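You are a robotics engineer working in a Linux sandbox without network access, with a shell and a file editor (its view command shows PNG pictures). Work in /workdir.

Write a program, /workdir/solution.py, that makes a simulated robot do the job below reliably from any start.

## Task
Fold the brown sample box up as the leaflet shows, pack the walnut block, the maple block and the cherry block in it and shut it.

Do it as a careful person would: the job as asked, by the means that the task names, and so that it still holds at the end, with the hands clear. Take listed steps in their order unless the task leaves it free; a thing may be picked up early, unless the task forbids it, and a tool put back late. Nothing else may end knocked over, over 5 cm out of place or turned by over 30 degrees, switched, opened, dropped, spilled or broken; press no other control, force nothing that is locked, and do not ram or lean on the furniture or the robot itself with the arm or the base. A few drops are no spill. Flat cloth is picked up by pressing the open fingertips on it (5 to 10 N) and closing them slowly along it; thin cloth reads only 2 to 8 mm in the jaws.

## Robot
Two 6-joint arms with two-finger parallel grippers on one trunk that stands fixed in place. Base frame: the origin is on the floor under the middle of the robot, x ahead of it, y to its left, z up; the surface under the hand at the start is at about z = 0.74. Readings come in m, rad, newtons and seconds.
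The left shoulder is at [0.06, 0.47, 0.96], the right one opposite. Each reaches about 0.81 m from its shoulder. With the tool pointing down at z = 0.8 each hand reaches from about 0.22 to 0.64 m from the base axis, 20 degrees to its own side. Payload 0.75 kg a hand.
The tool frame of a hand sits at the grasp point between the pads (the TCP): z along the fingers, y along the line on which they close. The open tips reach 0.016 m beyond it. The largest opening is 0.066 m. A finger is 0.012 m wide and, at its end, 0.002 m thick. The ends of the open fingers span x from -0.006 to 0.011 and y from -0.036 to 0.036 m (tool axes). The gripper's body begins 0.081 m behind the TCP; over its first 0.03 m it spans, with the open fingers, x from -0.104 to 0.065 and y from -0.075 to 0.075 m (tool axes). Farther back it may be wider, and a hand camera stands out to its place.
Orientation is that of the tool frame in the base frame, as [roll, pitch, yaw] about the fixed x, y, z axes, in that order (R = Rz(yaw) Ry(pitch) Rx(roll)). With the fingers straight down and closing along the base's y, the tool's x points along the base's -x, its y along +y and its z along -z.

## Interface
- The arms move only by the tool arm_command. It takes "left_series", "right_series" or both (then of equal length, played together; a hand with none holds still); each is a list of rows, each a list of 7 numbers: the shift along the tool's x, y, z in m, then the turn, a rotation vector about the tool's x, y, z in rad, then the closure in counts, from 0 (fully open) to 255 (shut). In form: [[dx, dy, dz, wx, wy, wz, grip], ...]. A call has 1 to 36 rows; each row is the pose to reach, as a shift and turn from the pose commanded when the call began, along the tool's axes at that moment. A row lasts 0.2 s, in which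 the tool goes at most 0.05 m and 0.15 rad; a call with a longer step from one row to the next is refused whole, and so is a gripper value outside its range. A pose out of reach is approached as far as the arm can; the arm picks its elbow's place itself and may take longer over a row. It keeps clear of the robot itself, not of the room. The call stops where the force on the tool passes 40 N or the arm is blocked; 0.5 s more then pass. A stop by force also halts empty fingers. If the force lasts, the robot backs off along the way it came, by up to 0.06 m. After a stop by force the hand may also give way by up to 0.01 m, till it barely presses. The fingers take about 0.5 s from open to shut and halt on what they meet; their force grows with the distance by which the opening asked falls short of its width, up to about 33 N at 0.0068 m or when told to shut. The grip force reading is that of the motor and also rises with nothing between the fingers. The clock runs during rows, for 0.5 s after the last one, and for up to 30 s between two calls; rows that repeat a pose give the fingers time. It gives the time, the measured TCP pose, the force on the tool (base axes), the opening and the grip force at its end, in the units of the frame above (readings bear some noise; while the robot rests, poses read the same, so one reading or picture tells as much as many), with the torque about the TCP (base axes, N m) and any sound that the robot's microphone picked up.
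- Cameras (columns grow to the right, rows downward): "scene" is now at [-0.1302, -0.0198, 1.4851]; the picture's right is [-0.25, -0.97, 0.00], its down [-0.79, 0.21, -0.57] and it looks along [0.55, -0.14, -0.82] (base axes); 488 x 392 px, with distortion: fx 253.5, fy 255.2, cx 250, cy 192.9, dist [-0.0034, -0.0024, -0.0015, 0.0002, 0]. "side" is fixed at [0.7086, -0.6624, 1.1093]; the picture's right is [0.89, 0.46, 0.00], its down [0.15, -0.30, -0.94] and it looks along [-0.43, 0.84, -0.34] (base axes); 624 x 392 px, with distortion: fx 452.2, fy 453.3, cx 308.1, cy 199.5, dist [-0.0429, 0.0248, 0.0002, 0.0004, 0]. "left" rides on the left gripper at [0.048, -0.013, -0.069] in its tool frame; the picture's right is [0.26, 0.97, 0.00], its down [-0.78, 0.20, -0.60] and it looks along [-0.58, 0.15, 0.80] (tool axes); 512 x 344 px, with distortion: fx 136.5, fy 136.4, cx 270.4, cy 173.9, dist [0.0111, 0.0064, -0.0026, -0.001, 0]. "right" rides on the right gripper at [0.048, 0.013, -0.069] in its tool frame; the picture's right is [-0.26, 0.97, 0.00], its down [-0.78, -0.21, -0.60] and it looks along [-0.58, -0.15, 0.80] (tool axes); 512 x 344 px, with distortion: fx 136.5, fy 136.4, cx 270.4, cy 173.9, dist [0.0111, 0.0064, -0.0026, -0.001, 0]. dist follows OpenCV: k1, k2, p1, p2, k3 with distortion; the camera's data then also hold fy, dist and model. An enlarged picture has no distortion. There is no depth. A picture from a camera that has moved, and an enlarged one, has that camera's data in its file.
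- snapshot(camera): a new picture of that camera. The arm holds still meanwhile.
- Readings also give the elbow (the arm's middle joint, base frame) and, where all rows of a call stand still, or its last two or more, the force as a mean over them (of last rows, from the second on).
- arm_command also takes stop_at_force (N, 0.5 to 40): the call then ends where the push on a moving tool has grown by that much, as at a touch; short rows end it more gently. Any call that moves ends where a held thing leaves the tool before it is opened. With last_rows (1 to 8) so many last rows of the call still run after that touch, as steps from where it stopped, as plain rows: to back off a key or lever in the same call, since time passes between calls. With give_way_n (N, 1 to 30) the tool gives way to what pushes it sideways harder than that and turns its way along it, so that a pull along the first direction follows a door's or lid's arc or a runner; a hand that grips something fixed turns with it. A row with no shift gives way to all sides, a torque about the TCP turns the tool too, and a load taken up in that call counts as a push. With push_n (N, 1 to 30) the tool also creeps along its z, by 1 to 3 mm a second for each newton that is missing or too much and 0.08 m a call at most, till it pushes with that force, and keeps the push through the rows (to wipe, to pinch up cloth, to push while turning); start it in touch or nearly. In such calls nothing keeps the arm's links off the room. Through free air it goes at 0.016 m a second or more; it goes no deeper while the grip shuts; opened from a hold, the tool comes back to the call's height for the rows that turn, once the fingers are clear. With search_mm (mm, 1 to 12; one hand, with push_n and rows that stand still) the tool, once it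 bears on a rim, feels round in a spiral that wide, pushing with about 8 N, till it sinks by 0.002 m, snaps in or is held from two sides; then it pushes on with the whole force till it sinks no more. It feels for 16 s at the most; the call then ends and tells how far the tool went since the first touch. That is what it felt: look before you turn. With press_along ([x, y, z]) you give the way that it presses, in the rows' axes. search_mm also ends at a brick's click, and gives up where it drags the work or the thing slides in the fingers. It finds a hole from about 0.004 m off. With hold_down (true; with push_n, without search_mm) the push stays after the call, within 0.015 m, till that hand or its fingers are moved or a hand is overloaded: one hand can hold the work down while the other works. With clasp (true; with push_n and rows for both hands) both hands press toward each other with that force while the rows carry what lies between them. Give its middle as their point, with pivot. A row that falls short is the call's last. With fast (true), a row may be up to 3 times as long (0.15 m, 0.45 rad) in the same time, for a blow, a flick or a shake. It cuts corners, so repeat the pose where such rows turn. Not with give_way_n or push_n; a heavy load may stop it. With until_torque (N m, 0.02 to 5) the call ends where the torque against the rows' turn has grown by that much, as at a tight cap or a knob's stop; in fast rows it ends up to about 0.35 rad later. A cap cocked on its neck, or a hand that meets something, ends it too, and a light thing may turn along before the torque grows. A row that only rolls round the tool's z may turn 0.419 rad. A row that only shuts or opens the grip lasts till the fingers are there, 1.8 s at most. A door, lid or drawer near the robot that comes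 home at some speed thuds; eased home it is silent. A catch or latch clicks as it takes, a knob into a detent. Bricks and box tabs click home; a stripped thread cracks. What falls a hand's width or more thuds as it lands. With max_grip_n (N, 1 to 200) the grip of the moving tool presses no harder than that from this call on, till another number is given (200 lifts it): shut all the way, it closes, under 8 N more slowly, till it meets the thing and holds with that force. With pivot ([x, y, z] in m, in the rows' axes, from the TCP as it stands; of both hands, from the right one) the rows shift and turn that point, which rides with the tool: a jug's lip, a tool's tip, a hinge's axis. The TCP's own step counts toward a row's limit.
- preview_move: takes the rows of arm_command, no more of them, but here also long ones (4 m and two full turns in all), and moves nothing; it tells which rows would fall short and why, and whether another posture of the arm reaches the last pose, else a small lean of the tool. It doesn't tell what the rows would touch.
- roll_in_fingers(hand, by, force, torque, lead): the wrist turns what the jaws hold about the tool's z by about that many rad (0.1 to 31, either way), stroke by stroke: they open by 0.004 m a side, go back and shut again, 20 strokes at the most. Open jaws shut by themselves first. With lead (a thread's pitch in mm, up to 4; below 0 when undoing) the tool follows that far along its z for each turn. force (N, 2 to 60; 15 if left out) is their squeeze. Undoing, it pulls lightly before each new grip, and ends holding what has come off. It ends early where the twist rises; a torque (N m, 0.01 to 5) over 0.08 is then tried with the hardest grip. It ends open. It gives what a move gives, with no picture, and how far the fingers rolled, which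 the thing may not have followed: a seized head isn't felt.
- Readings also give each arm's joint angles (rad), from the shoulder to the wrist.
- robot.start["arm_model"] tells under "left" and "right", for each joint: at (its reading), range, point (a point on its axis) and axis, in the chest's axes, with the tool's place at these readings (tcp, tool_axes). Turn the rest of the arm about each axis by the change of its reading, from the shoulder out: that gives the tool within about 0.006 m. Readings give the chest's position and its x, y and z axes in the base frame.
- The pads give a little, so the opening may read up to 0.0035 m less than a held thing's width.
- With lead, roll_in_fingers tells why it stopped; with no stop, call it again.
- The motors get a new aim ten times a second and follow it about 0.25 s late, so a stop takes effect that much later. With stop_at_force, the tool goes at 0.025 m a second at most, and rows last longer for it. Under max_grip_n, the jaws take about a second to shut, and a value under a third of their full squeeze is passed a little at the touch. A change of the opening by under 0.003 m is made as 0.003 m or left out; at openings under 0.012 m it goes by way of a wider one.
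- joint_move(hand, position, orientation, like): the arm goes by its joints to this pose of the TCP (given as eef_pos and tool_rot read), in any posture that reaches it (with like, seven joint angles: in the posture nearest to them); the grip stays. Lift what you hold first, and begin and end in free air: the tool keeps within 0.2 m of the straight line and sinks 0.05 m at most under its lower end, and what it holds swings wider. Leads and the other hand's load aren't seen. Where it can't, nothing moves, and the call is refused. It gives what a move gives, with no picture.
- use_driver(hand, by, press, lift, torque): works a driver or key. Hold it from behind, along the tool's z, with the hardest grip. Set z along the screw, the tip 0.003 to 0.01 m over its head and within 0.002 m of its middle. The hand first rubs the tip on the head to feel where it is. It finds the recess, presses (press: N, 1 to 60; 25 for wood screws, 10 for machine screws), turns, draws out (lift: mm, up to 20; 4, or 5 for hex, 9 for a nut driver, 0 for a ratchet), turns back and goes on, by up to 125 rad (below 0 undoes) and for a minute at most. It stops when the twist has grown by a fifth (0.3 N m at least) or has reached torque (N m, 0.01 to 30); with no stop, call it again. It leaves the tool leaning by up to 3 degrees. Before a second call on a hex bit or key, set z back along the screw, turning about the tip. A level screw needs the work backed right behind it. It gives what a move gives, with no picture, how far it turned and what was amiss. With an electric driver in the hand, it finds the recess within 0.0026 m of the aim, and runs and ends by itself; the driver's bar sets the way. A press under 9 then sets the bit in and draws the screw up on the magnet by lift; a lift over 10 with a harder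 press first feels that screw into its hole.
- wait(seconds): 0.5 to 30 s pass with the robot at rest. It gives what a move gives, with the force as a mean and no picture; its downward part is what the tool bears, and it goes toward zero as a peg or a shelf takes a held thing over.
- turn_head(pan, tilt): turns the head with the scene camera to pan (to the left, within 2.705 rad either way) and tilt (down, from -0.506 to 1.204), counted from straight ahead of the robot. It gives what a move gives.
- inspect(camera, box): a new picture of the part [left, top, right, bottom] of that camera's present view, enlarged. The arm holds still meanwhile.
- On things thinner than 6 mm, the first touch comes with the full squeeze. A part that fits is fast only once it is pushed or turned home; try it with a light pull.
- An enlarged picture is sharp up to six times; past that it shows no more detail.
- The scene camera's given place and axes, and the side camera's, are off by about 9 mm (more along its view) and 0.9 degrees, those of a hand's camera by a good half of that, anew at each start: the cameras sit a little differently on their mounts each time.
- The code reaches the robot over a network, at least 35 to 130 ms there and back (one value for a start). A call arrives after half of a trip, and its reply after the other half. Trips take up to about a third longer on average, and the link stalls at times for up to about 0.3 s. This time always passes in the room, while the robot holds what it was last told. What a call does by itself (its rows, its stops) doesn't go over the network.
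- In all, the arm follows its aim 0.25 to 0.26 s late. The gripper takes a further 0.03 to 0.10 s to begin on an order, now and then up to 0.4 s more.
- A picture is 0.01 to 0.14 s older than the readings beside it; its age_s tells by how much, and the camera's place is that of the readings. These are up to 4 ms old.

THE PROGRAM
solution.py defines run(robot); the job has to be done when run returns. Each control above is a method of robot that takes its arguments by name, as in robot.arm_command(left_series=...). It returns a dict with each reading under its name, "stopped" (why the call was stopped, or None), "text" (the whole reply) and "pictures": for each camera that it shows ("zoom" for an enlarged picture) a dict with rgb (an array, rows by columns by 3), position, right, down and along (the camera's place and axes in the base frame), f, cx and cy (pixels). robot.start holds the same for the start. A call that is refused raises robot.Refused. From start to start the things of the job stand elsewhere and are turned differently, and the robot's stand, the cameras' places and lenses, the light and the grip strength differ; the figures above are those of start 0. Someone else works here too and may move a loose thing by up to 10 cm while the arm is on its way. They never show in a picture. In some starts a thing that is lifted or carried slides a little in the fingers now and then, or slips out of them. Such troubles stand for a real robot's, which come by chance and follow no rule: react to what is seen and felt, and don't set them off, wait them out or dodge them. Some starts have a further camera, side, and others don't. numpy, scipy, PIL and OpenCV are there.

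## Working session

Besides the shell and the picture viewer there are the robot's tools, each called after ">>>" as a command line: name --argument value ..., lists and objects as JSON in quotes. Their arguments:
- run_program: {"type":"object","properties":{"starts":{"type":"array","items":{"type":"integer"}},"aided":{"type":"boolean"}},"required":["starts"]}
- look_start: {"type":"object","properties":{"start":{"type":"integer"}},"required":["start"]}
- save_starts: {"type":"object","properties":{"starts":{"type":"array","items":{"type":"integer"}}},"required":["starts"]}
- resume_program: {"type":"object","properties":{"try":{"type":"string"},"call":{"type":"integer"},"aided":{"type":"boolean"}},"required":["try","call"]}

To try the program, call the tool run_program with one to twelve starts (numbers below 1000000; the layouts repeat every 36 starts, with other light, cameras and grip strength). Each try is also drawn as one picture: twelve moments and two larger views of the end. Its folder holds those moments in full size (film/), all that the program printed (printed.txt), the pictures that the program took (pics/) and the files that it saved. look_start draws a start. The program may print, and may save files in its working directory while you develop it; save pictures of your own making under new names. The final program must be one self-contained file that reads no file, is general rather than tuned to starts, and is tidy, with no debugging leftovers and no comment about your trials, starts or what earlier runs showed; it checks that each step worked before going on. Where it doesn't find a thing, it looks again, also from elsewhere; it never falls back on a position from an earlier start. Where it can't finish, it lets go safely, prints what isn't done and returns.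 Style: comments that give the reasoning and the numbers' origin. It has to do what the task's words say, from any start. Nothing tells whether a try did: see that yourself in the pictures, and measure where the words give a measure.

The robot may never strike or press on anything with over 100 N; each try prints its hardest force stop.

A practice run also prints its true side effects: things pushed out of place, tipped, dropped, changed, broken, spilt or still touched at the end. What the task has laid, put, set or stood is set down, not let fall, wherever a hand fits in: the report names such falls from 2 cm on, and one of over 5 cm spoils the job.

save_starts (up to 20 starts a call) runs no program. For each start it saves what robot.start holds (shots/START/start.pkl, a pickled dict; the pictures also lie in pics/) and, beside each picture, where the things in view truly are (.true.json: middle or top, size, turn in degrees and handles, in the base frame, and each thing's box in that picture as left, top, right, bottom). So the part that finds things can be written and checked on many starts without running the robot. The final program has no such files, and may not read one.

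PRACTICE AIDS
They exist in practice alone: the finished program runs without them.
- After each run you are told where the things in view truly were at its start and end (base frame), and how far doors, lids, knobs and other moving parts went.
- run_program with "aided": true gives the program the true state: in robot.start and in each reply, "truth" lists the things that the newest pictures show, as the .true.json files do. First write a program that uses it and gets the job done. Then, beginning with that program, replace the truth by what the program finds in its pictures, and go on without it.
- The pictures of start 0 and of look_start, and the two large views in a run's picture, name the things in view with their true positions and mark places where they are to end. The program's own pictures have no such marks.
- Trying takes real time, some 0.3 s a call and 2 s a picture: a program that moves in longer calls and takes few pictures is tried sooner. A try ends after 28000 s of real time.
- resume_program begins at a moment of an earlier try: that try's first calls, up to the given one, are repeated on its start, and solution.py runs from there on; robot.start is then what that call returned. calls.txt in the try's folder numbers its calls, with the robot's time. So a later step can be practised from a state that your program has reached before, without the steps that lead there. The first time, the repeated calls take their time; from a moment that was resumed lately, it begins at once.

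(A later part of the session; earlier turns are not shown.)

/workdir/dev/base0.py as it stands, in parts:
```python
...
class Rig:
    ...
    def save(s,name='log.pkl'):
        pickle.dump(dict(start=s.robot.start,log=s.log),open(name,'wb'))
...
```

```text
truly, parts that move: brown sample box inner wall turns from 90 (shut) to 0 (open) degrees: 0 at the start, 0 to 108.7 on the way, 93.3 at the end; brown sample box wall top turns from 90 (shut) to 0 (open) degrees: -0 at the start, -0 to 97.5 on the way, 85.8 at the end; brown sample box front wall turns from 90 (shut) to 0 (open) degrees: -0 at the start, -0 to 90.7 on the way, 89.4 at the end; brown sample box left front ear turns from 90 (shut) to 0 (open) degrees: -0 at the start, -64.5 to 161.2 on the way, 89.6 at the end; brown sample box right front ear turns from 90 (shut) to 0 (open) degrees: -0 at the start, -14.8 to 160.8 on the way, 89.6 at the end; brown sample box left side turns from 90 (shut) to 0 (open) degrees: 0 at the start, -0.1 to 156.2 on the way, 91.6 at the end; brown sample box right side turns from 90 (shut) to 0 (open) degrees: 0 at the start, 0 to 141.5 on the way, 91.5 at the end; brown sample box right back ear turns from 90 (shut) to 0 (open) degrees: 0 at the start, -14.8 to 164.5 on the way, 91.7 at the end
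The box is folded, packed and shut.

start 15: the program ran to its end; ended at 1269 s after 579 calls; force stops 0; side effects: none; picture: runs/061_start15/film.png
truly, at the start (base frame, m): brown sample box middle [0.299, -0.061, 0.741], turned 13.0 degrees; walnut block middle [0.506, 0.179, 0.749], turned 167.0 degrees; brown sample box inside top [0.299, -0.059, 0.743], turned 13.0 degrees; maple block middle [0.51, 0.036, 0.749], turned 31.0 degrees; cherry block middle [0.541, -0.131, 0.749], turned 94.0 degrees; brown sample box inner wall middle [0.336, -0.212, 0.741], turned to 0.0 degrees (shut 90.0, open 0.0); brown sample box wall top middle [0.33, -0.187, 0.741], turned to -0.0 degrees (shut 90.0, open 0.0); brown sample box front wall middle [0.324, -0.162, 0.741], turned to -0.0 degrees (shut 90.0, open 0.0); brown sample box right front ear middle [0.425, -0.14, 0.741], turned to -0.0 degrees (shut 90.0, open 0.0); brown sample box right lid wing middle [0.343, 0.162, 0.741], turned to 0.0 degrees (shut 90.0, open 0.0); brown sample box left front ear middle [0.223, -0.189, 0.741], turned to -0.0 degrees (shut 90.0, open 0.0); brown sample box right back ear middle [0.376, 0.064, 0.741], turned to 0.0 degrees (shut 90.0, open 0.0); brown sample box lid middle [0.252, 0.137, 0.741], turned to 0.0 degrees (shut 90.0, open 0.0); brown sample box back wall middle [0.275, 0.04, 0.741], turned to -0.0 degrees (shut 90.0, open 0.0); brown sample box right side middle [0.401, -0.037, 0.741], turned to 0.0 degrees (shut 90.0, open 0.0); brown sample box lid flap middle [0.23, 0.229, 0.741], turned to 0.0 degrees (shut 90.0, open 0.0)
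truly, at the end (base frame, m): brown sample box middle [0.396, -0.049, 0.741], turned -1.0 degrees; walnut block middle [0.398, 0.008, 0.752], turned 179.0 degrees; brown sample box inside top [0.396, -0.048, 0.743], turned -1.0 degrees; maple block middle [0.399, -0.033, 0.752], turned 177.0 degrees; cherry block middle [0.397, -0.082, 0.752], turned -1.0 degrees; brown sample box wall top middle [0.394, -0.128, 0.787], turned to 85.9 degrees (shut 90.0, open 0.0); brown sample box left front ear middle [0.342, -0.126, 0.763], turned to 89.6 degrees (shut 90.0, open 0.0); brown sample box front wall middle [0.394, -0.131, 0.764], turned to 89.4 degrees (shut 90.0, open 0.0); brown sample box inner wall middle [0.394, -0.124, 0.765], turned to 93.2 degrees (shut 90.0, open 0.0); brown sample box lid flap middle [0.394, -0.12, 0.763], turned to 85.2 degrees (shut 90.0, open 0.0); brown sample box right front ear middle [0.446, -0.129, 0.763], turned to 89.6 degrees (shut 90.0, open 0.0); brown sample box lid middle [0.396, -0.042, 0.784], turned to 94.5 degrees (shut 90.0, open 0.0); brown sample box left side middle [0.315, -0.047, 0.764], turned to 91.7 degrees (shut 90.0, open 0.0); brown sample box left lid wing middle [0.321, -0.043, 0.767], turned to 95.6 degrees (shut 90.0, open 0.0); brown sample box left back ear middle [0.342, 0.029, 0.763], turned to 92.0 degrees (shut 90.0, open 0.0); brown sample box back wall middle [0.398, 0.033, 0.764], turned to 87.5 degrees (shut 90.0, open 0.0)
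truly, parts that move: brown sample box inner wall turns from 90 (shut) to 0 (open) degrees: 0 at the start, 0 to 110.2 on the way, 93.2 at the end; brown sample box wall top turns from 90 (shut) to 0 (open) degrees: -0 at the start, -0 to 97.7 on the way, 85.9 at the end; brown sample box front wall turns from 90 (shut) to 0 (open) degrees: -0 at the start, -0 to 90.7 on the way, 89.4 at the end; brown sample box right front ear turns from 90 (shut) to 0 (open) degrees: -0 at the start, -27.9 to 162.9 on the way, 89.6 at the end; brown sample box right lid wing turns from 90 (shut) to 0 (open) degrees: 0 at the start, 0 to 169.3 on the way, 99.8 at the end; brown sample box left front ear turns from 90 (shut) to 0 (open) degrees: -0 at the start, -42.8 to 164.2 on the way, 89.6 at the end; brown sample box right back ear turns from 90 (shut) to 0 (open) degrees: 0 at the start, -27.9 to 158.1 on the way, 90.1 at the end; brown sample box lid turns from 90 (shut) to 0 (open) degrees: 0 at the start, -0.7 to 94.5 on the way, 94.5 at the end
setback: the cherry block is not in the fingers
The box is folded, packed and shut.

start 16: the program ran to its end; ended at 1200 s after 558 calls; force stops 0; side effects: none; picture: runs/061_start16/film.png
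truly, at the start (base frame, m): brown sample box middle [0.328, 0.017, 0.741], turned 4.0 degrees; walnut block middle [0.519, 0.194, 0.749], turned 173.0 degrees; brown sample box inside top [0.328, 0.019, 0.743], turned 4.0 degrees; maple block middle [0.524, 0.069, 0.749], turned -47.0 degrees; cherry block middle [0.534, -0.073, 0.749], turned 31.0 degrees; brown sample box right lid wing middle [0.406, 0.23, 0.741], turned to 0.0 degrees (shut 90.0, open 0.0); brown sample box lid middle [0.313, 0.22, 0.741], turned to 0.0 degrees (shut 90.0, open 0.0); brown sample box lid flap middle [0.306, 0.314, 0.741], turned to 0.0 degrees (shut 90.0, open 0.0); brown sample box right back ear middle [0.424, 0.129, 0.741], turned to 0.0 degrees (shut 90.0, open 0.0); brown sample box wall top middle [0.338, -0.112, 0.741], turned to -0.0 degrees (shut 90.0, open 0.0); brown sample box front wall middle [0.336, -0.087, 0.741], turned to -0.0 degrees (shut 90.0, open 0.0); brown sample box inner wall middle [0.34, -0.138, 0.741], turned to 0.0 degrees (shut 90.0, open 0.0); brown sample box back wall middle [0.32, 0.121, 0.741], turned to -0.0 degrees (shut 90.0, open 0.0); brown sample box right front ear middle [0.44, -0.081, 0.741], turned to -0.0 degrees (shut 90.0, open 0.0); brown sample box left front ear middle [0.232, -0.097, 0.741], turned to -0.0 degrees (shut 90.0, open 0.0); brown sample box left lid wing middle [0.219, 0.216, 0.741], turned to 0.0 degrees (shut 90.0, open 0.0)
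truly, at the end (base frame, m): brown sample box middle [0.394, -0.05, 0.741], turned -2.0 degrees; walnut block middle [0.397, 0.007, 0.752], turned 177.0 degrees; brown sample box inside top [0.394, -0.048, 0.743], turned -2.0 degrees; maple block middle [0.397, -0.036, 0.752], turned -3.0 degrees; cherry block middle [0.393, -0.083, 0.752], turned 179.0 degrees; brown sample box wall top middle [0.392, -0.129, 0.787], turned to 88.7 degrees (shut 90.0, open 0.0); brown sample box left front ear middle [0.339, -0.127, 0.763], turned to 89.6 degrees (shut 90.0, open 0.0); brown sample box front wall middle [0.392, -0.132, 0.764], turned to 89.4 degrees (shut 90.0, open 0.0); brown sample box inner wall middle [0.392, -0.125, 0.764], turned to 90.4 degrees (shut 90.0, open 0.0); brown sample box lid flap middle [0.392, -0.12, 0.768], turned to 86.6 degrees (shut 90.0, open 0.0); brown sample box right front ear middle [0.444, -0.13, 0.763], turned to 89.6 degrees (shut 90.0, open 0.0); brown sample box lid middle [0.394, -0.043, 0.786], turned to 92.9 degrees (shut 90.0, open 0.0); brown sample box left side middle [0.313, -0.048, 0.764], turned to 91.7 degrees (shut 90.0, open 0.0); brown sample box left lid wing middle [0.318, -0.044, 0.769], turned to 92.8 degrees (shut 90.0, open 0.0); brown sample box left back ear middle [0.341, 0.029, 0.763], turned to 90.5 degrees (shut 90.0, open 0.0); brown sample box back wall middle [0.396, 0.033, 0.764], turned to 87.2 degrees (shut 90.0, open 0.0)
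truly, parts that move: brown sample box right lid wing turns from 90 (shut) to 0 (open) degrees: 0 at the start, 0 to 159.1 on the way, 93.6 at the end; brown sample box lid turns from 90 (shut) to 0 (open) degrees: 0 at the start, -0.6 to 92.9 on the way, 92.9 at the end; brown sample box lid flap turns from 90 (shut) to 0 (open) degrees: 0 at the start, 0 to 131.1 on the way, 86.6 at the end; brown sample box right back ear turns from 90 (shut) to 0 (open) degrees: 0 at the start, -74.9 to 160.1 on the way, 90.4 at the end; brown sample box wall top turns from 90 (shut) to 0 (open) degrees: -0 at the start, -0 to 97.8 on the way, 88.7 at the end; brown sample box front wall turns from 90 (shut) to 0 (open) degrees: -0 at the start, -0 to 90.7 on the way, 89.4 at the end; brown sample box inner wall turns from 90 (shut) to 0 (open) degrees: 0 at the start, 0 to 110 on the way, 90.4 at the end; brown sample box back wall turns from 90 (shut) to 0 (open) degrees: -0 at the start, -1.5 to 90.6 on the way, 87.2 at the end
The box is folded, packed and shut.

start 17: the program ran to its end; ended at 1278 s after 577 calls; force stops 0; side effects: none; picture: runs/061_start17/film.png
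truly, at the start (base frame, m): brown sample box middle [0.308, 0.036, 0.741], turned -12.0 degrees; walnut block middle [0.589, 0.315, 0.749], turned 10.0 degrees; brown sample box inside top [0.309, 0.038, 0.743], turned -12.0 degrees; maple block middle [0.55, 0.137, 0.749], turned 144.0 degrees; cherry block middle [0.569, -0.051, 0.749], turned -99.0 degrees; brown sample box wall top middle [0.281, -0.091, 0.741], turned to -0.0 degrees (shut 90.0, open 0.0); brown sample box front wall middle [0.286, -0.066, 0.741], turned to -0.0 degrees (shut 90.0, open 0.0); brown sample box inner wall middle [0.276, -0.116, 0.741], turned to 0.0 degrees (shut 90.0, open 0.0); brown sample box lid middle [0.351, 0.235, 0.741], turned to 0.0 degrees (shut 90.0, open 0.0); brown sample box right lid wing middle [0.444, 0.218, 0.741], turned to 0.0 degrees (shut 90.0, open 0.0); brown sample box lid flap middle [0.371, 0.327, 0.741], turned to 0.0 degrees (shut 90.0, open 0.0); brown sample box right front ear middle [0.388, -0.09, 0.741], turned to -0.0 degrees (shut 90.0, open 0.0); brown sample box left front ear middle [0.184, -0.046, 0.741], turned to -0.0 degrees (shut 90.0, open 0.0); brown sample box left lid wing middle [0.26, 0.258, 0.741], turned to 0.0 degrees (shut 90.0, open 0.0); brown sample box back wall middle [0.331, 0.138, 0.741], turned to -0.0 degrees (shut 90.0, open 0.0); brown sample box right side middle [0.41, 0.014, 0.741], turned to 0.0 degrees (shut 90.0, open 0.0)
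truly, at the end (base frame, m): brown sample box middle [0.396, -0.043, 0.741], turned 1.0 degrees; walnut block middle [0.397, 0.015, 0.752], turned 1.0 degrees; brown sample box inside top [0.396, -0.041, 0.743], turned 1.0 degrees; maple block middle [0.4, -0.027, 0.752], turned -180.0 degrees; cherry block middle [0.398, -0.076, 0.752], turned 1.0 degrees; brown sample box wall top middle [0.398, -0.121, 0.787], turned to 86.6 degrees (shut 90.0, open 0.0); brown sample box left front ear middle [0.345, -0.122, 0.763], turned to 89.6 degrees (shut 90.0, open 0.0); brown sample box front wall middle [0.398, -0.124, 0.764], turned to 89.4 degrees (shut 90.0, open 0.0); brown sample box inner wall middle [0.398, -0.117, 0.765], turned to 92.4 degrees (shut 90.0, open 0.0); brown sample box lid flap middle [0.398, -0.113, 0.765], turned to 85.8 degrees (shut 90.0, open 0.0); brown sample box right front ear middle [0.45, -0.12, 0.763], turned to 89.6 degrees (shut 90.0, open 0.0); brown sample box left side middle [0.316, -0.044, 0.764], turned to 91.7 degrees (shut 90.0, open 0.0); brown sample box lid middle [0.396, -0.036, 0.785], turned to 93.9 degrees (shut 90.0, open 0.0); brown sample box left lid wing middle [0.321, -0.039, 0.768], turned to 97.0 degrees (shut 90.0, open 0.0); brown sample box back wall middle [0.395, 0.04, 0.764], turned to 87.4 degrees (shut 90.0, open 0.0); brown sample box left back ear middle [0.34, 0.034, 0.763], turned to 91.4 degrees (shut 90.0, open 0.0)
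truly, parts that move: brown sample box wall top turns from 90 (shut) to 0 (open) degrees: -0 at the start, -0 to 97.6 on the way, 86.6 at the end; brown sample box front wall turns from 90 (shut) to 0 (open) degrees: -0 at the start, -0 to 90.7 on the way, 89.4 at the end; brown sample box inner wall turns from 90 (shut) to 0 (open) degrees: 0 at the start, 0 to 109.7 on the way, 92.4 at the end; brown sample box lid turns from 90 (shut) to 0 (open) degrees: 0 at the start, -0.6 to 93.9 on the way, 93.9 at the end; brown sample box right lid wing turns from 90 (shut) to 0 (open) degrees: 0 at the start, 0 to 172 on the way, 101.7 at the end; brown sample box lid flap turns from 90 (shut) to 0 (open) degrees: 0 at the start, 0 to 131.7 on the way, 85.8 at the end; brown sample box right front ear turns from 90 (shut) to 0 (open) degrees: -0 at the start, -27.9 to 163.1 on the way, 89.6 at the end; brown sample box left front ear turns from 90 (shut) to 0 (open) degrees: -0 at the start, -64.8 to 161.3 on the way, 89.6 at the end
The box is folded, packed and shut.

start 18: the program ran to its end; ended at 1327 s after 604 calls; force stops 0; side effects: none; picture: runs/061_start18/film.png
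truly, at the start (base frame, m): brown sample box middle [0.329, -0.081, 0.741], turned 19.0 degrees; walnut block middle [0.585, 0.19, 0.749], turned 88.0 degrees; brown sample box inside top [0.328, -0.079, 0.743], turned 19.0 degrees; maple block middle [0.507, 0.031, 0.749], turned 12.0 degrees; cherry block middle [0.581, -0.126, 0.749], turned 139.0 degrees; brown sample box lid middle [0.262, 0.111, 0.741], turned to -0.0 degrees (shut 90.0, open 0.0); brown sample box back wall middle [0.294, 0.017, 0.741], turned to -0.0 degrees (shut 90.0, open 0.0); brown sample box right lid wing middle [0.35, 0.145, 0.741], turned to 0.0 degrees (shut 90.0, open 0.0); brown sample box left lid wing middle [0.172, 0.082, 0.741], turned to 0.0 degrees (shut 90.0, open 0.0); brown sample box right back ear middle [0.393, 0.051, 0.741], turned to 0.0 degrees (shut 90.0, open 0.0); brown sample box lid flap middle [0.23, 0.2, 0.741], turned to 0.0 degrees (shut 90.0, open 0.0); brown sample box wall top middle [0.372, -0.204, 0.741], turned to -0.0 degrees (shut 90.0, open 0.0); brown sample box inner wall middle [0.38, -0.228, 0.741], turned to 0.0 degrees (shut 90.0, open 0.0); brown sample box front wall middle [0.363, -0.179, 0.741], turned to -0.0 degrees (shut 90.0, open 0.0); brown sample box left back ear middle [0.197, -0.018, 0.741], turned to 0.0 degrees (shut 90.0, open 0.0); brown sample box left front ear middle [0.266, -0.216, 0.741], turned to -0.0 degrees (shut 90.0, open 0.0)
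truly, at the end (base frame, m): brown sample box middle [0.393, -0.048, 0.741], turned -2.0 degrees; walnut block middle [0.394, 0.01, 0.752], turned 179.0 degrees; brown sample box inside top [0.393, -0.046, 0.743], turned -2.0 degrees; maple block middle [0.395, -0.03, 0.752], turned -3.0 degrees; cherry block middle [0.393, -0.08, 0.752], turned 178.0 degrees; brown sample box wall top middle [0.391, -0.127, 0.787], turned to 87.5 degrees (shut 90.0, open 0.0); brown sample box left front ear middle [0.338, -0.125, 0.763], turned to 89.6 degrees (shut 90.0, open 0.0); brown sample box front wall middle [0.391, -0.13, 0.764], turned to 89.4 degrees (shut 90.0, open 0.0); brown sample box inner wall middle [0.391, -0.123, 0.765], turned to 91.6 degrees (shut 90.0, open 0.0); brown sample box lid flap middle [0.391, -0.118, 0.765], turned to 85.6 degrees (shut 90.0, open 0.0); brown sample box right front ear middle [0.443, -0.128, 0.763], turned to 89.6 degrees (shut 90.0, open 0.0); brown sample box lid middle [0.393, -0.041, 0.785], turned to 94.0 degrees (shut 90.0, open 0.0); brown sample box left side middle [0.312, -0.046, 0.764], turned to 91.7 degrees (shut 90.0, open 0.0); brown sample box left lid wing middle [0.319, -0.042, 0.768], turned to 100.1 degrees (shut 90.0, open 0.0); brown sample box left back ear middle [0.34, 0.031, 0.763], turned to 90.7 degrees (shut 90.0, open 0.0); brown sample box back wall middle [0.395, 0.035, 0.764], turned to 87.4 degrees (shut 90.0, open 0.0)
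truly, parts that move: brown sample box lid turns from 90 (shut) to 0 (open) degrees: -0 at the start, -0.6 to 94 on the way, 94 at the end; brown sample box back wall turns from 90 (shut) to 0 (open) degrees: -0 at the start, -2.6 to 90.6 on the way, 87.4 at the end; brown sample box right lid wing turns from 90 (shut) to 0 (open) degrees: 0 at the start, 0 to 172 on the way, 101.5 at the end; brown sample box left lid wing turns from 90 (shut) to 0 (open) degrees: 0 at the start, 0 to 168 on the way, 100.1 at the end; brown sample box right back ear turns from 90 (shut) to 0 (open) degrees: 0 at the start, -27.9 to 158.8 on the way, 90 at the end; brown sample box lid flap turns from 90 (shut) to 0 (open) degrees: 0 at the start, 0 to 132 on the way, 85.6 at the end; brown sample box wall top turns from 90 (shut) to 0 (open) degrees: -0 at the start, -0 to 98.1 on the way, 87.5 at the end; brown sample box inner wall turns from 90 (shut) to 0 (open) degrees: 0 at the start, 0 to 109.3 on the way, 91.6 at the end
The box is folded, packed and shut.

start 19: the program ran to its end; ended at 1294 s after 612 calls; force stops 0; side effects: none; picture: runs/061_start19/film.png
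truly, at the start (base frame, m): brown sample box middle [0.303, -0.049, 0.741], turned -15.0 degrees; walnut block middle [0.525, 0.208, 0.749], turned -29.0 degrees; brown sample box inside top [0.304, -0.048, 0.743], turned -15.0 degrees; maple block middle [0.543, 0.015, 0.749], turned 7.0 degrees; cherry block middle [0.536, -0.115, 0.749], turned -170.0 degrees; brown sample box lid flap middle [0.381, 0.238, 0.741], turned to 0.0 degrees (shut 90.0, open 0.0); brown sample box right lid wing middle [0.448, 0.125, 0.741], turned to 0.0 degrees (shut 90.0, open 0.0); brown sample box lid middle [0.357, 0.147, 0.741], turned to 0.0 degrees (shut 90.0, open 0.0); brown sample box front wall middle [0.276, -0.15, 0.741], turned to -0.0 degrees (shut 90.0, open 0.0); brown sample box right side middle [0.404, -0.077, 0.741], turned to 0.0 degrees (shut 90.0, open 0.0); brown sample box right front ear middle [0.375, -0.18, 0.741], turned to -0.0 degrees (shut 90.0, open 0.0); brown sample box wall top middle [0.269, -0.175, 0.741], turned to -0.0 degrees (shut 90.0, open 0.0); brown sample box inner wall middle [0.262, -0.2, 0.741], turned to 0.0 degrees (shut 90.0, open 0.0); brown sample box left lid wing middle [0.266, 0.174, 0.741], turned to 0.0 degrees (shut 90.0, open 0.0); brown sample box back wall middle [0.331, 0.051, 0.741], turned to -0.0 degrees (shut 90.0, open 0.0); brown sample box right back ear middle [0.431, 0.023, 0.741], turned to 0.0 degrees (shut 90.0, open 0.0)
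truly, at the end (base frame, m): brown sample box middle [0.392, -0.042, 0.741], turned 0.0 degrees; walnut block middle [0.391, 0.015, 0.752], turned 0.0 degrees; brown sample box inside top [0.392, -0.04, 0.743], turned 0.0 degrees; maple block middle [0.393, -0.027, 0.752], turned -2.0 degrees; cherry block middle [0.387, -0.073, 0.752], turned 180.0 degrees; brown sample box wall top middle [0.391, -0.12, 0.787], turned to 85.6 degrees (shut 90.0, open 0.0); brown sample box front wall middle [0.391, -0.124, 0.764], turned to 89.4 degrees (shut 90.0, open 0.0); brown sample box inner wall middle [0.391, -0.116, 0.765], turned to 93.5 degrees (shut 90.0, open 0.0); brown sample box lid flap middle [0.391, -0.112, 0.765], turned to 85.9 degrees (shut 90.0, open 0.0); brown sample box right front ear middle [0.444, -0.12, 0.764], turned to 89.6 degrees (shut 90.0, open 0.0); brown sample box lid middle [0.392, -0.035, 0.785], turned to 93.8 degrees (shut 90.0, open 0.0); brown sample box left side middle [0.311, -0.041, 0.764], turned to 91.7 degrees (shut 90.0, open 0.0); brown sample box left lid wing middle [0.316, -0.037, 0.768], turned to 93.4 degrees (shut 90.0, open 0.0); brown sample box left back ear middle [0.337, 0.036, 0.763], turned to 91.7 degrees (shut 90.0, open 0.0); brown sample box back wall middle [0.392, 0.041, 0.764], turned to 87.4 degrees (shut 90.0, open 0.0)
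truly, parts that move: brown sample box lid flap turns from 90 (shut) to 0 (open) degrees: 0 at the start, 0 to 133.2 on the way, 85.9 at the end; brown sample box right lid wing turns from 90 (shut) to 0 (open) degrees: 0 at the start, 0 to 169.9 on the way, 100 at the end; brown sample box lid turns from 90 (shut) to 0 (open) degrees: 0 at the start, -0.4 to 93.8 on the way, 93.8 at the end; brown sample box front wall turns from 90 (shut) to 0 (open) degrees: -0 at the start, -0 to 90.6 on the way, 89.4 at the end; brown sample box right side turns from 90 (shut) to 0 (open) degrees: 0 at the start, 0 to 141.5 on the way, 89.7 at the end; brown sample box right front ear turns from 90 (shut) to 0 (open) degrees: -0 at the start, -14.8 to 163.2 on the way, 89.6 at the end; brown sample box wall top turns from 90 (shut) to 0 (open) degrees: -0 at the start, -0 to 97.6 on the way, 85.6 at the end; brown sample box inner wall turns from 90 (shut) to 0 (open) degrees: 0 at the start, 0 to 107.5 on the way, 93.5 at the end
setback: the cherry block is not in the fingers
The box is folded, packed and shut.

start 20: the program ran to its end; ended at 1272 s after 603 calls; force stops 0; side effects: none; picture: runs/061_start20/film.png
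truly, at the start (base frame, m): brown sample box middle [0.29, 0.056, 0.741], turned 9.0 degrees; walnut block middle [0.456, 0.117, 0.749], turned -108.0 degrees; brown sample box inside top [0.289, 0.058, 0.743], turned 9.0 degrees; maple block middle [0.512, 0.013, 0.749], turned -10.0 degrees; cherry block middle [0.488, -0.214, 0.749], turned -88.0 degrees; brown sample box right lid wing middle [0.349, 0.275, 0.741], turned to 0.0 degrees (shut 90.0, open 0.0); brown sample box right back ear middle [0.375, 0.175, 0.741], turned to 0.0 degrees (shut 90.0, open 0.0); brown sample box lid middle [0.257, 0.257, 0.741], turned to 0.0 degrees (shut 90.0, open 0.0); brown sample box back wall middle [0.273, 0.159, 0.741], turned to -0.0 degrees (shut 90.0, open 0.0); brown sample box right side middle [0.393, 0.073, 0.741], turned to 0.0 degrees (shut 90.0, open 0.0); brown sample box lid flap middle [0.241, 0.35, 0.741], turned to 0.0 degrees (shut 90.0, open 0.0); brown sample box inner wall middle [0.315, -0.097, 0.741], turned to 0.0 degrees (shut 90.0, open 0.0); brown sample box wall top middle [0.311, -0.072, 0.741], turned to -0.0 degrees (shut 90.0, open 0.0); brown sample box front wall middle [0.307, -0.047, 0.741], turned to -0.0 degrees (shut 90.0, open 0.0); brown sample box left front ear middle [0.205, -0.066, 0.741], turned to -0.0 degrees (shut 90.0, open 0.0); brown sample box left lid wing middle [0.163, 0.244, 0.741], turned to 0.0 degrees (shut 90.0, open 0.0)
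truly, at the end (base frame, m): brown sample box middle [0.392, -0.047, 0.741], turned -2.0 degrees; walnut block middle [0.392, 0.011, 0.752], turned 179.0 degrees; brown sample box inside top [0.392, -0.045, 0.743], turned -2.0 degrees; maple block middle [0.394, -0.031, 0.752], turned -2.0 degrees; cherry block middle [0.39, -0.079, 0.752], turned 178.0 degrees; brown sample box wall top middle [0.39, -0.125, 0.787], turned to 87.2 degrees (shut 90.0, open 0.0); brown sample box left front ear middle [0.338, -0.124, 0.763], turned to 89.6 degrees (shut 90.0, open 0.0); brown sample box front wall middle [0.39, -0.129, 0.764], turned to 89.4 degrees (shut 90.0, open 0.0); brown sample box inner wall middle [0.39, -0.122, 0.765], turned to 91.9 degrees (shut 90.0, open 0.0); brown sample box lid flap middle [0.39, -0.117, 0.762], turned to 84.6 degrees (shut 90.0, open 0.0); brown sample box right front ear middle [0.442, -0.127, 0.763], turned to 89.6 degrees (shut 90.0, open 0.0); brown sample box lid middle [0.392, -0.04, 0.783], turned to 95.0 degrees (shut 90.0, open 0.0); brown sample box left side middle [0.311, -0.045, 0.764], turned to 91.6 degrees (shut 90.0, open 0.0); brown sample box left lid wing middle [0.317, -0.04, 0.766], turned to 95.9 degrees (shut 90.0, open 0.0); brown sample box left back ear middle [0.339, 0.033, 0.763], turned to 90.2 degrees (shut 90.0, open 0.0); brown sample box back wall middle [0.395, 0.036, 0.764], turned to 87.4 degrees (shut 90.0, open 0.0)
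truly, parts that move: brown sample box right lid wing turns from 90 (shut) to 0 (open) degrees: 0 at the start, 0 to 172 on the way, 101.5 at the end; brown sample box right back ear turns from 90 (shut) to 0 (open) degrees: 0 at the start, -27.9 to 162.2 on the way, 89.5 at the end; brown sample box lid turns from 90 (shut) to 0 (open) degrees: 0 at the start, -0.6 to 95 on the way, 95 at the end; brown sample box back wall turns from 90 (shut) to 0 (open) degrees: -0 at the start, -1.5 to 90.6 on the way, 87.4 at the end; brown sample box right side turns from 90 (shut) to 0 (open) degrees: 0 at the start, 0 to 146.4 on the way, 91.6 at the end; brown sample box lid flap turns from 90 (shut) to 0 (open) degrees: 0 at the start, 0 to 130.1 on the way, 84.6 at the end; brown sample box inner wall turns from 90 (shut) to 0 (open) degrees: 0 at the start, 0 to 109.2 on the way, 91.9 at the end; brown sample box wall top turns from 90 (shut) to 0 (open) degrees: -0 at the start, -0 to 97.9 on the way, 87.2 at the end
setback: stopped in row 6 (left hand): the held thing left the tool; the commanded pose is now the measured one
setback: stopped in row 6 (right hand): the held thing left the tool; the commanded pose is now the measured one
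The box is folded, packed and shut.

start 21: the program ran to its end; ended at 1297 s after 615 calls; force stops 0; side effects: none; picture: runs/061_start21/film.png
truly, at the start (base frame, m): brown sample box middle [0.28, -0.021, 0.741], turned 21.0 degrees; walnut block middle [0.533, 0.148, 0.749], turned 147.0 degrees; brown sample box inside top [0.279, -0.02, 0.743], turned 21.0 degrees; maple block middle [0.51, -0.048, 0.749], turned 134.0 degrees; cherry block middle [0.521, -0.21, 0.749], turned -89.0 degrees; brown sample box inner wall middle [0.335, -0.167, 0.741], turned to 0.0 degrees (shut 90.0, open 0.0); brown sample box wall top middle [0.326, -0.143, 0.741], turned to -0.0 degrees (shut 90.0, open 0.0); brown sample box front wall middle [0.317, -0.119, 0.741], turned to -0.0 degrees (shut 90.0, open 0.0); brown sample box right back ear middle [0.34, 0.112, 0.741], turned to 0.0 degrees (shut 90.0, open 0.0); brown sample box right front ear middle [0.415, -0.084, 0.741], turned to -0.0 degrees (shut 90.0, open 0.0); brown sample box right lid wing middle [0.295, 0.205, 0.741], turned to 0.0 degrees (shut 90.0, open 0.0); brown sample box back wall middle [0.243, 0.076, 0.741], turned to -0.0 degrees (shut 90.0, open 0.0); brown sample box left front ear middle [0.221, -0.158, 0.741], turned to -0.0 degrees (shut 90.0, open 0.0); brown sample box right side middle [0.377, 0.016, 0.741], turned to 0.0 degrees (shut 90.0, open 0.0); brown sample box lid middle [0.208, 0.169, 0.741], turned to -0.0 degrees (shut 90.0, open 0.0); brown sample box lid flap middle [0.174, 0.257, 0.741], turned to 0.0 degrees (shut 90.0, open 0.0)
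truly, at the end (base frame, m): brown sample box middle [0.385, -0.048, 0.741], turned -2.0 degrees; walnut block middle [0.389, 0.009, 0.752], turned 177.0 degrees; brown sample box inside top [0.385, -0.047, 0.743], turned -2.0 degrees; maple block middle [0.389, -0.034, 0.752], turned 176.0 degrees; cherry block middle [0.383, -0.08, 0.752], turned 178.0 degrees; brown sample box wall top middle [0.382, -0.127, 0.787], turned to 86.1 degrees (shut 90.0, open 0.0); brown sample box left front ear middle [0.33, -0.125, 0.763], turned to 89.6 degrees (shut 90.0, open 0.0); brown sample box front wall middle [0.382, -0.13, 0.764], turned to 89.4 degrees (shut 90.0, open 0.0); brown sample box inner wall middle [0.383, -0.123, 0.765], turned to 93.0 degrees (shut 90.0, open 0.0); brown sample box lid flap middle [0.383, -0.119, 0.763], turned to 85.2 degrees (shut 90.0, open 0.0); brown sample box right front ear middle [0.435, -0.129, 0.763], turned to 89.6 degrees (shut 90.0, open 0.0); brown sample box lid middle [0.386, -0.042, 0.784], turned to 94.5 degrees (shut 90.0, open 0.0); brown sample box left side middle [0.305, -0.046, 0.764], turned to 91.7 degrees (shut 90.0, open 0.0); brown sample box left lid wing middle [0.31, -0.041, 0.767], turned to 93.9 degrees (shut 90.0, open 0.0); brown sample box left back ear middle [0.333, 0.032, 0.763], turned to 90.4 degrees (shut 90.0, open 0.0); brown sample box back wall middle [0.388, 0.034, 0.764], turned to 87.4 degrees (shut 90.0, open 0.0)
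truly, parts that move: brown sample box inner wall turns from 90 (shut) to 0 (open) degrees: 0 at the start, 0 to 110 on the way, 93 at the end; brown sample box wall top turns from 90 (shut) to 0 (open) degrees: -0 at the start, -0 to 97.8 on the way, 86.1 at the end; brown sample box front wall turns from 90 (shut) to 0 (open) degrees: -0 at the start, -0 to 90.7 on the way, 89.4 at the end; brown sample box right back ear turns from 90 (shut) to 0 (open) degrees: 0 at the start, -23.1 to 160.6 on the way, 90.6 at the end; brown sample box right front ear turns from 90 (shut) to 0 (open) degrees: -0 at the start, -23.2 to 161.5 on the way, 89.6 at the end; brown sample box right lid wing turns from 90 (shut) to 0 (open) degrees: 0 at the start, 0 to 172 on the way, 101.6 at the end; brown sample box back wall turns from 90 (shut) to 0 (open) degrees: -0 at the start, -1.6 to 90.6 on the way, 87.4 at the end; brown sample box left front ear turns from 90 (shut) to 0 (open) degrees: -0 at the start, -58 to 163.6 on the way, 89.6 at the end
setback: the maple block sits askew in the fingers
setback: the cherry block is not in the fingers
The box is folded, packed and shut.
```

```bash
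cd /workdir && ls runs/061_start12 runs/061_start12/film && ls runs/061_start12/pics | tail -4 && python3 - <<'E'
import glob
from PIL import Image, ImageDraw
ims=[]
for s in range(12,22):
    f=sorted(glob.glob(f'runs/061_start{s}/pics/*.png'))[-1]
    im=Image.open(f).convert('RGB'); print(f,im.size)
    w,h=im.size
    im=im.crop((int(w*.3),int(h*.15),int(w*.92),int(h*.8))).resize((380,320),Image.LANCZOS)
    ImageDraw.Draw(im).text((4,4),str(s),fill='yellow'); ims.append(im)
M=Image.new('RGB',(380*4,320*3))
for i,im in enumerate(ims): M.paste(im,(380*(i%4),320*(i//4)))
M.save('m.png')
E
```

```text
runs/061_start12:
calls.txt
film
film.png
pics
printed.txt
solution.py

runs/061_start12/film:
00_0s.png
01_37s.png
02_84s.png
03_128s.png
04_181s.png
05_257s.png
06_457s.png
07_631s.png
08_826s.png
09_968s.png
10_1133s.png
11_1268s.png
623_zoom.json
623_zoom.png
640_zoom.json
640_zoom.png
runs/061_start12/pics/640_zoom.png (488, 392)
runs/061_start13/pics/663_zoom.png (488, 392)
runs/061_start14/pics/642_zoom.png (488, 392)
runs/061_start15/pics/636_zoom.png (488, 392)
runs/061_start16/pics/613_zoom.png (488, 392)
runs/061_start17/pics/632_zoom.png (488, 392)
runs/061_start18/pics/661_zoom.png (488, 392)
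runs/061_start19/pics/669_zoom.png (488, 392)
runs/061_start20/pics/660_zoom.png (488, 392)
runs/061_start21/pics/671_zoom.png (488, 392)
```

View /workdir/m.png

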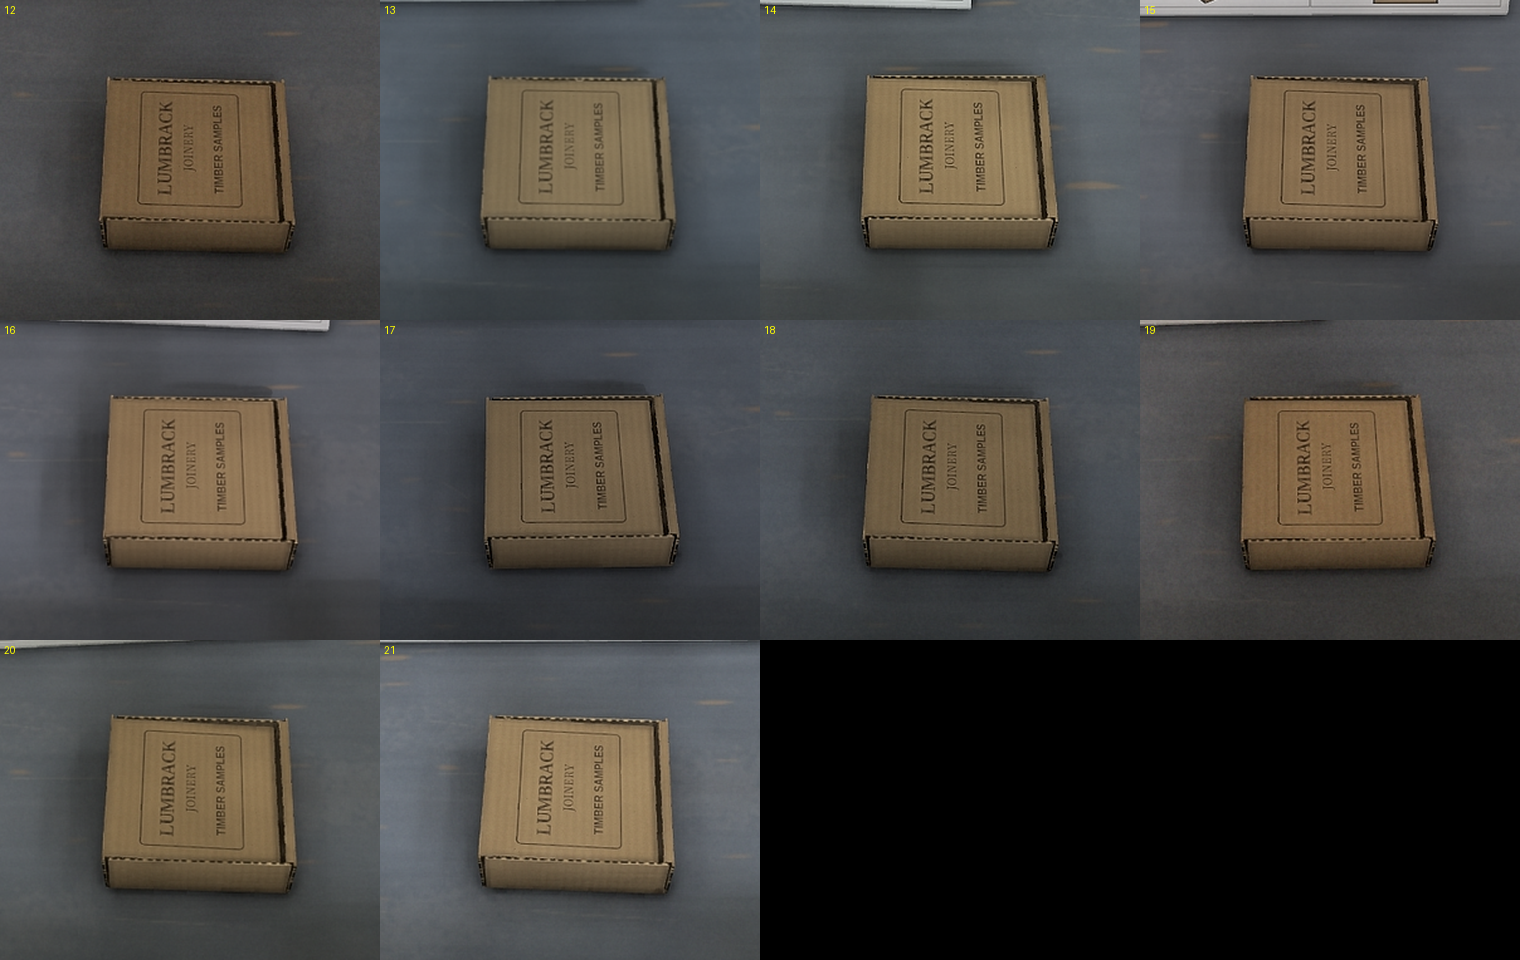

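>>> run_program --starts '[22,23,24,25,26,27,28,29,30,31,32,33]'

```text
start 22: the program ran to its end; ended at 1318 s after 595 calls; force stops 1, the hardest at 40 N; side effects: none; picture: runs/062_start22/film.png
truly, at the start (base frame, m): brown sample box middle [0.295, -0.034, 0.741], turned 16.0 degrees; walnut block middle [0.522, 0.202, 0.749], turned -93.0 degrees; brown sample box inside top [0.294, -0.033, 0.743], turned 16.0 degrees; maple block middle [0.467, -0.013, 0.749], turned -68.0 degrees; cherry block middle [0.558, -0.001, 0.749], turned 81.0 degrees; brown sample box front wall middle [0.322, -0.135, 0.741], turned to -0.0 degrees (shut 90.0, open 0.0); brown sample box wall top middle [0.329, -0.16, 0.741], turned to -0.0 degrees (shut 90.0, open 0.0); brown sample box right front ear middle [0.423, -0.109, 0.741], turned to -0.0 degrees (shut 90.0, open 0.0); brown sample box inner wall middle [0.336, -0.184, 0.741], turned to 0.0 degrees (shut 90.0, open 0.0); brown sample box right side middle [0.395, -0.006, 0.741], turned to 0.0 degrees (shut 90.0, open 0.0); brown sample box left front ear middle [0.223, -0.165, 0.741], turned to -0.0 degrees (shut 90.0, open 0.0); brown sample box left side middle [0.194, -0.062, 0.741], turned to 0.0 degrees (shut 90.0, open 0.0); brown sample box back wall middle [0.267, 0.066, 0.741], turned to -0.0 degrees (shut 90.0, open 0.0); brown sample box right back ear middle [0.367, 0.093, 0.741], turned to 0.0 degrees (shut 90.0, open 0.0); brown sample box right lid wing middle [0.33, 0.19, 0.741], turned to 0.0 degrees (shut 90.0, open 0.0); brown sample box lid middle [0.24, 0.162, 0.741], turned to 0.0 degrees (shut 90.0, open 0.0)
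truly, at the end (base frame, m): brown sample box middle [0.39, -0.044, 0.741], turned 0.0 degrees; walnut block middle [0.391, 0.013, 0.752], turned 179.0 degrees; brown sample box inside top [0.39, -0.042, 0.743], turned 0.0 degrees; maple block middle [0.393, -0.029, 0.752], turned -1.0 degrees; cherry block middle [0.391, -0.076, 0.752], turned -1.0 degrees; brown sample box wall top middle [0.39, -0.122, 0.787], turned to 88.5 degrees (shut 90.0, open 0.0); brown sample box left front ear middle [0.338, -0.122, 0.763], turned to 89.6 degrees (shut 90.0, open 0.0); brown sample box front wall middle [0.39, -0.125, 0.764], turned to 89.4 degrees (shut 90.0, open 0.0); brown sample box inner wall middle [0.39, -0.118, 0.765], turned to 90.6 degrees (shut 90.0, open 0.0); brown sample box lid flap middle [0.39, -0.114, 0.764], turned to 85.4 degrees (shut 90.0, open 0.0); brown sample box right front ear middle [0.442, -0.122, 0.763], turned to 89.6 degrees (shut 90.0, open 0.0); brown sample box lid middle [0.391, -0.037, 0.784], turned to 94.3 degrees (shut 90.0, open 0.0); brown sample box left side middle [0.31, -0.043, 0.764], turned to 91.7 degrees (shut 90.0, open 0.0); brown sample box left lid wing middle [0.317, -0.038, 0.767], turned to 101.7 degrees (shut 90.0, open 0.0); brown sample box left back ear middle [0.336, 0.034, 0.763], turned to 91.8 degrees (shut 90.0, open 0.0)
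truly, parts that move: brown sample box front wall turns from 90 (shut) to 0 (open) degrees: -0 at the start, -0 to 90.6 on the way, 89.4 at the end; brown sample box wall top turns from 90 (shut) to 0 (open) degrees: -0 at the start, -0 to 97.5 on the way, 88.5 at the end; brown sample box right front ear turns from 90 (shut) to 0 (open) degrees: -0 at the start, -27.9 to 164.9 on the way, 89.6 at the end; brown sample box inner wall turns from 90 (shut) to 0 (open) degrees: 0 at the start, 0 to 109.2 on the way, 90.6 at the end; brown sample box right side turns from 90 (shut) to 0 (open) degrees: 0 at the start, 0 to 146.4 on the way, 91.6 at the end; brown sample box left front ear turns from 90 (shut) to 0 (open) degrees: -0 at the start, -65.1 to 162.3 on the way, 89.6 at the end; brown sample box left side turns from 90 (shut) to 0 (open) degrees: 0 at the start, 0 to 156.4 on the way, 91.7 at the end; brown sample box back wall turns from 90 (shut) to 0 (open) degrees: -0 at the start, -1.6 to 90.6 on the way, 87.5 at the end
setback: stopped in row 1 (left hand): the force on the tool passed its limit at 40 N (the readings are from after the stop); the commanded pose is now the measured one
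The box is folded, packed and shut.

start 23: the program ran to its end; ended at 1305 s after 589 calls; force stops 0; side effects: none; picture: runs/062_start23/film.png
truly, at the start (base frame, m): brown sample box middle [0.392, 0.099, 0.741], turned 28.0 degrees; walnut block middle [0.493, 0.392, 0.749], turned 129.0 degrees; brown sample box inside top [0.392, 0.101, 0.743], turned 28.0 degrees; maple block middle [0.606, 0.164, 0.749], turned -13.0 degrees; cherry block middle [0.587, -0.119, 0.749], turned -50.0 degrees; brown sample box right lid wing middle [0.38, 0.326, 0.741], turned to 0.0 degrees (shut 90.0, open 0.0); brown sample box right back ear middle [0.436, 0.239, 0.741], turned to 0.0 degrees (shut 90.0, open 0.0); brown sample box lid middle [0.298, 0.28, 0.741], turned to -0.0 degrees (shut 90.0, open 0.0); brown sample box left front ear middle [0.35, -0.043, 0.741], turned to -0.0 degrees (shut 90.0, open 0.0); brown sample box lid flap middle [0.254, 0.363, 0.741], turned to 0.0 degrees (shut 90.0, open 0.0); brown sample box left side middle [0.3, 0.051, 0.741], turned to 0.0 degrees (shut 90.0, open 0.0); brown sample box back wall middle [0.344, 0.192, 0.741], turned to -0.0 degrees (shut 90.0, open 0.0); brown sample box right side middle [0.485, 0.148, 0.741], turned to 0.0 degrees (shut 90.0, open 0.0); brown sample box front wall middle [0.441, 0.007, 0.741], turned to -0.0 degrees (shut 90.0, open 0.0); brown sample box wall top middle [0.453, -0.016, 0.741], turned to -0.0 degrees (shut 90.0, open 0.0); brown sample box inner wall middle [0.465, -0.038, 0.741], turned to 0.0 degrees (shut 90.0, open 0.0)
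truly, at the end (base frame, m): brown sample box middle [0.397, -0.048, 0.741], turned 0.0 degrees; walnut block middle [0.395, 0.01, 0.752], turned 180.0 degrees; brown sample box inside top [0.397, -0.047, 0.743], turned 0.0 degrees; maple block middle [0.398, -0.032, 0.752], turned -1.0 degrees; cherry block middle [0.396, -0.081, 0.752], turned 0.0 degrees; brown sample box wall top middle [0.397, -0.127, 0.787], turned to 86.1 degrees (shut 90.0, open 0.0); brown sample box left front ear middle [0.344, -0.127, 0.763], turned to 89.6 degrees (shut 90.0, open 0.0); brown sample box front wall middle [0.397, -0.13, 0.764], turned to 89.4 degrees (shut 90.0, open 0.0); brown sample box inner wall middle [0.397, -0.123, 0.765], turned to 93.0 degrees (shut 90.0, open 0.0); brown sample box lid flap middle [0.397, -0.119, 0.767], turned to 86.5 degrees (shut 90.0, open 0.0); brown sample box right front ear middle [0.449, -0.127, 0.763], turned to 89.6 degrees (shut 90.0, open 0.0); brown sample box lid middle [0.396, -0.041, 0.786], turned to 93.1 degrees (shut 90.0, open 0.0); brown sample box left side middle [0.316, -0.048, 0.764], turned to 91.7 degrees (shut 90.0, open 0.0); brown sample box left lid wing middle [0.32, -0.044, 0.769], turned to 93.0 degrees (shut 90.0, open 0.0); brown sample box left back ear middle [0.341, 0.03, 0.763], turned to 90.6 degrees (shut 90.0, open 0.0); brown sample box back wall middle [0.396, 0.034, 0.764], turned to 87.3 degrees (shut 90.0, open 0.0)
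truly, parts that move: brown sample box right lid wing turns from 90 (shut) to 0 (open) degrees: 0 at the start, 0 to 170.7 on the way, 100.7 at the end; brown sample box right back ear turns from 90 (shut) to 0 (open) degrees: 0 at the start, -20.9 to 160.8 on the way, 90.5 at the end; brown sample box lid turns from 90 (shut) to 0 (open) degrees: -0 at the start, -0.6 to 93.1 on the way, 93.1 at the end; brown sample box left front ear turns from 90 (shut) to 0 (open) degrees: -0 at the start, -47.5 to 163 on the way, 89.6 at the end; brown sample box lid flap turns from 90 (shut) to 0 (open) degrees: 0 at the start, 0 to 132.3 on the way, 86.5 at the end; brown sample box left side turns from 90 (shut) to 0 (open) degrees: 0 at the start, -0.1 to 151.2 on the way, 91.7 at the end; brown sample box back wall turns from 90 (shut) to 0 (open) degrees: -0 at the start, -1.5 to 90.6 on the way, 87.3 at the end; brown sample box right side turns from 90 (shut) to 0 (open) degrees: 0 at the start, 0 to 143.4 on the way, 91.6 at the end
The box is folded, packed and shut.

start 24: the program ran to its end; ended at 1303 s after 589 calls; force stops 0; side effects: none; picture: runs/062_start24/film.png
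truly, at the start (base frame, m): brown sample box middle [0.34, 0.066, 0.741], turned 8.0 degrees; walnut block middle [0.523, 0.325, 0.749], turned 34.0 degrees; brown sample box inside top [0.34, 0.068, 0.743], turned 8.0 degrees; maple block middle [0.499, 0.203, 0.749], turned -83.0 degrees; cherry block middle [0.507, -0.144, 0.749], turned -86.0 degrees; brown sample box left front ear middle [0.252, -0.055, 0.741], turned to -0.0 degrees (shut 90.0, open 0.0); brown sample box right lid wing middle [0.404, 0.283, 0.741], turned to 0.0 degrees (shut 90.0, open 0.0); brown sample box wall top middle [0.359, -0.063, 0.741], turned to -0.0 degrees (shut 90.0, open 0.0); brown sample box inner wall middle [0.362, -0.088, 0.741], turned to 0.0 degrees (shut 90.0, open 0.0); brown sample box lid middle [0.311, 0.267, 0.741], turned to 0.0 degrees (shut 90.0, open 0.0); brown sample box front wall middle [0.355, -0.037, 0.741], turned to -0.0 degrees (shut 90.0, open 0.0); brown sample box lid flap middle [0.298, 0.361, 0.741], turned to 0.0 degrees (shut 90.0, open 0.0); brown sample box left side middle [0.237, 0.051, 0.741], turned to 0.0 degrees (shut 90.0, open 0.0); brown sample box right back ear middle [0.428, 0.183, 0.741], turned to 0.0 degrees (shut 90.0, open 0.0); brown sample box back wall middle [0.325, 0.169, 0.741], turned to -0.0 degrees (shut 90.0, open 0.0); brown sample box left lid wing middle [0.218, 0.257, 0.741], turned to 0.0 degrees (shut 90.0, open 0.0)
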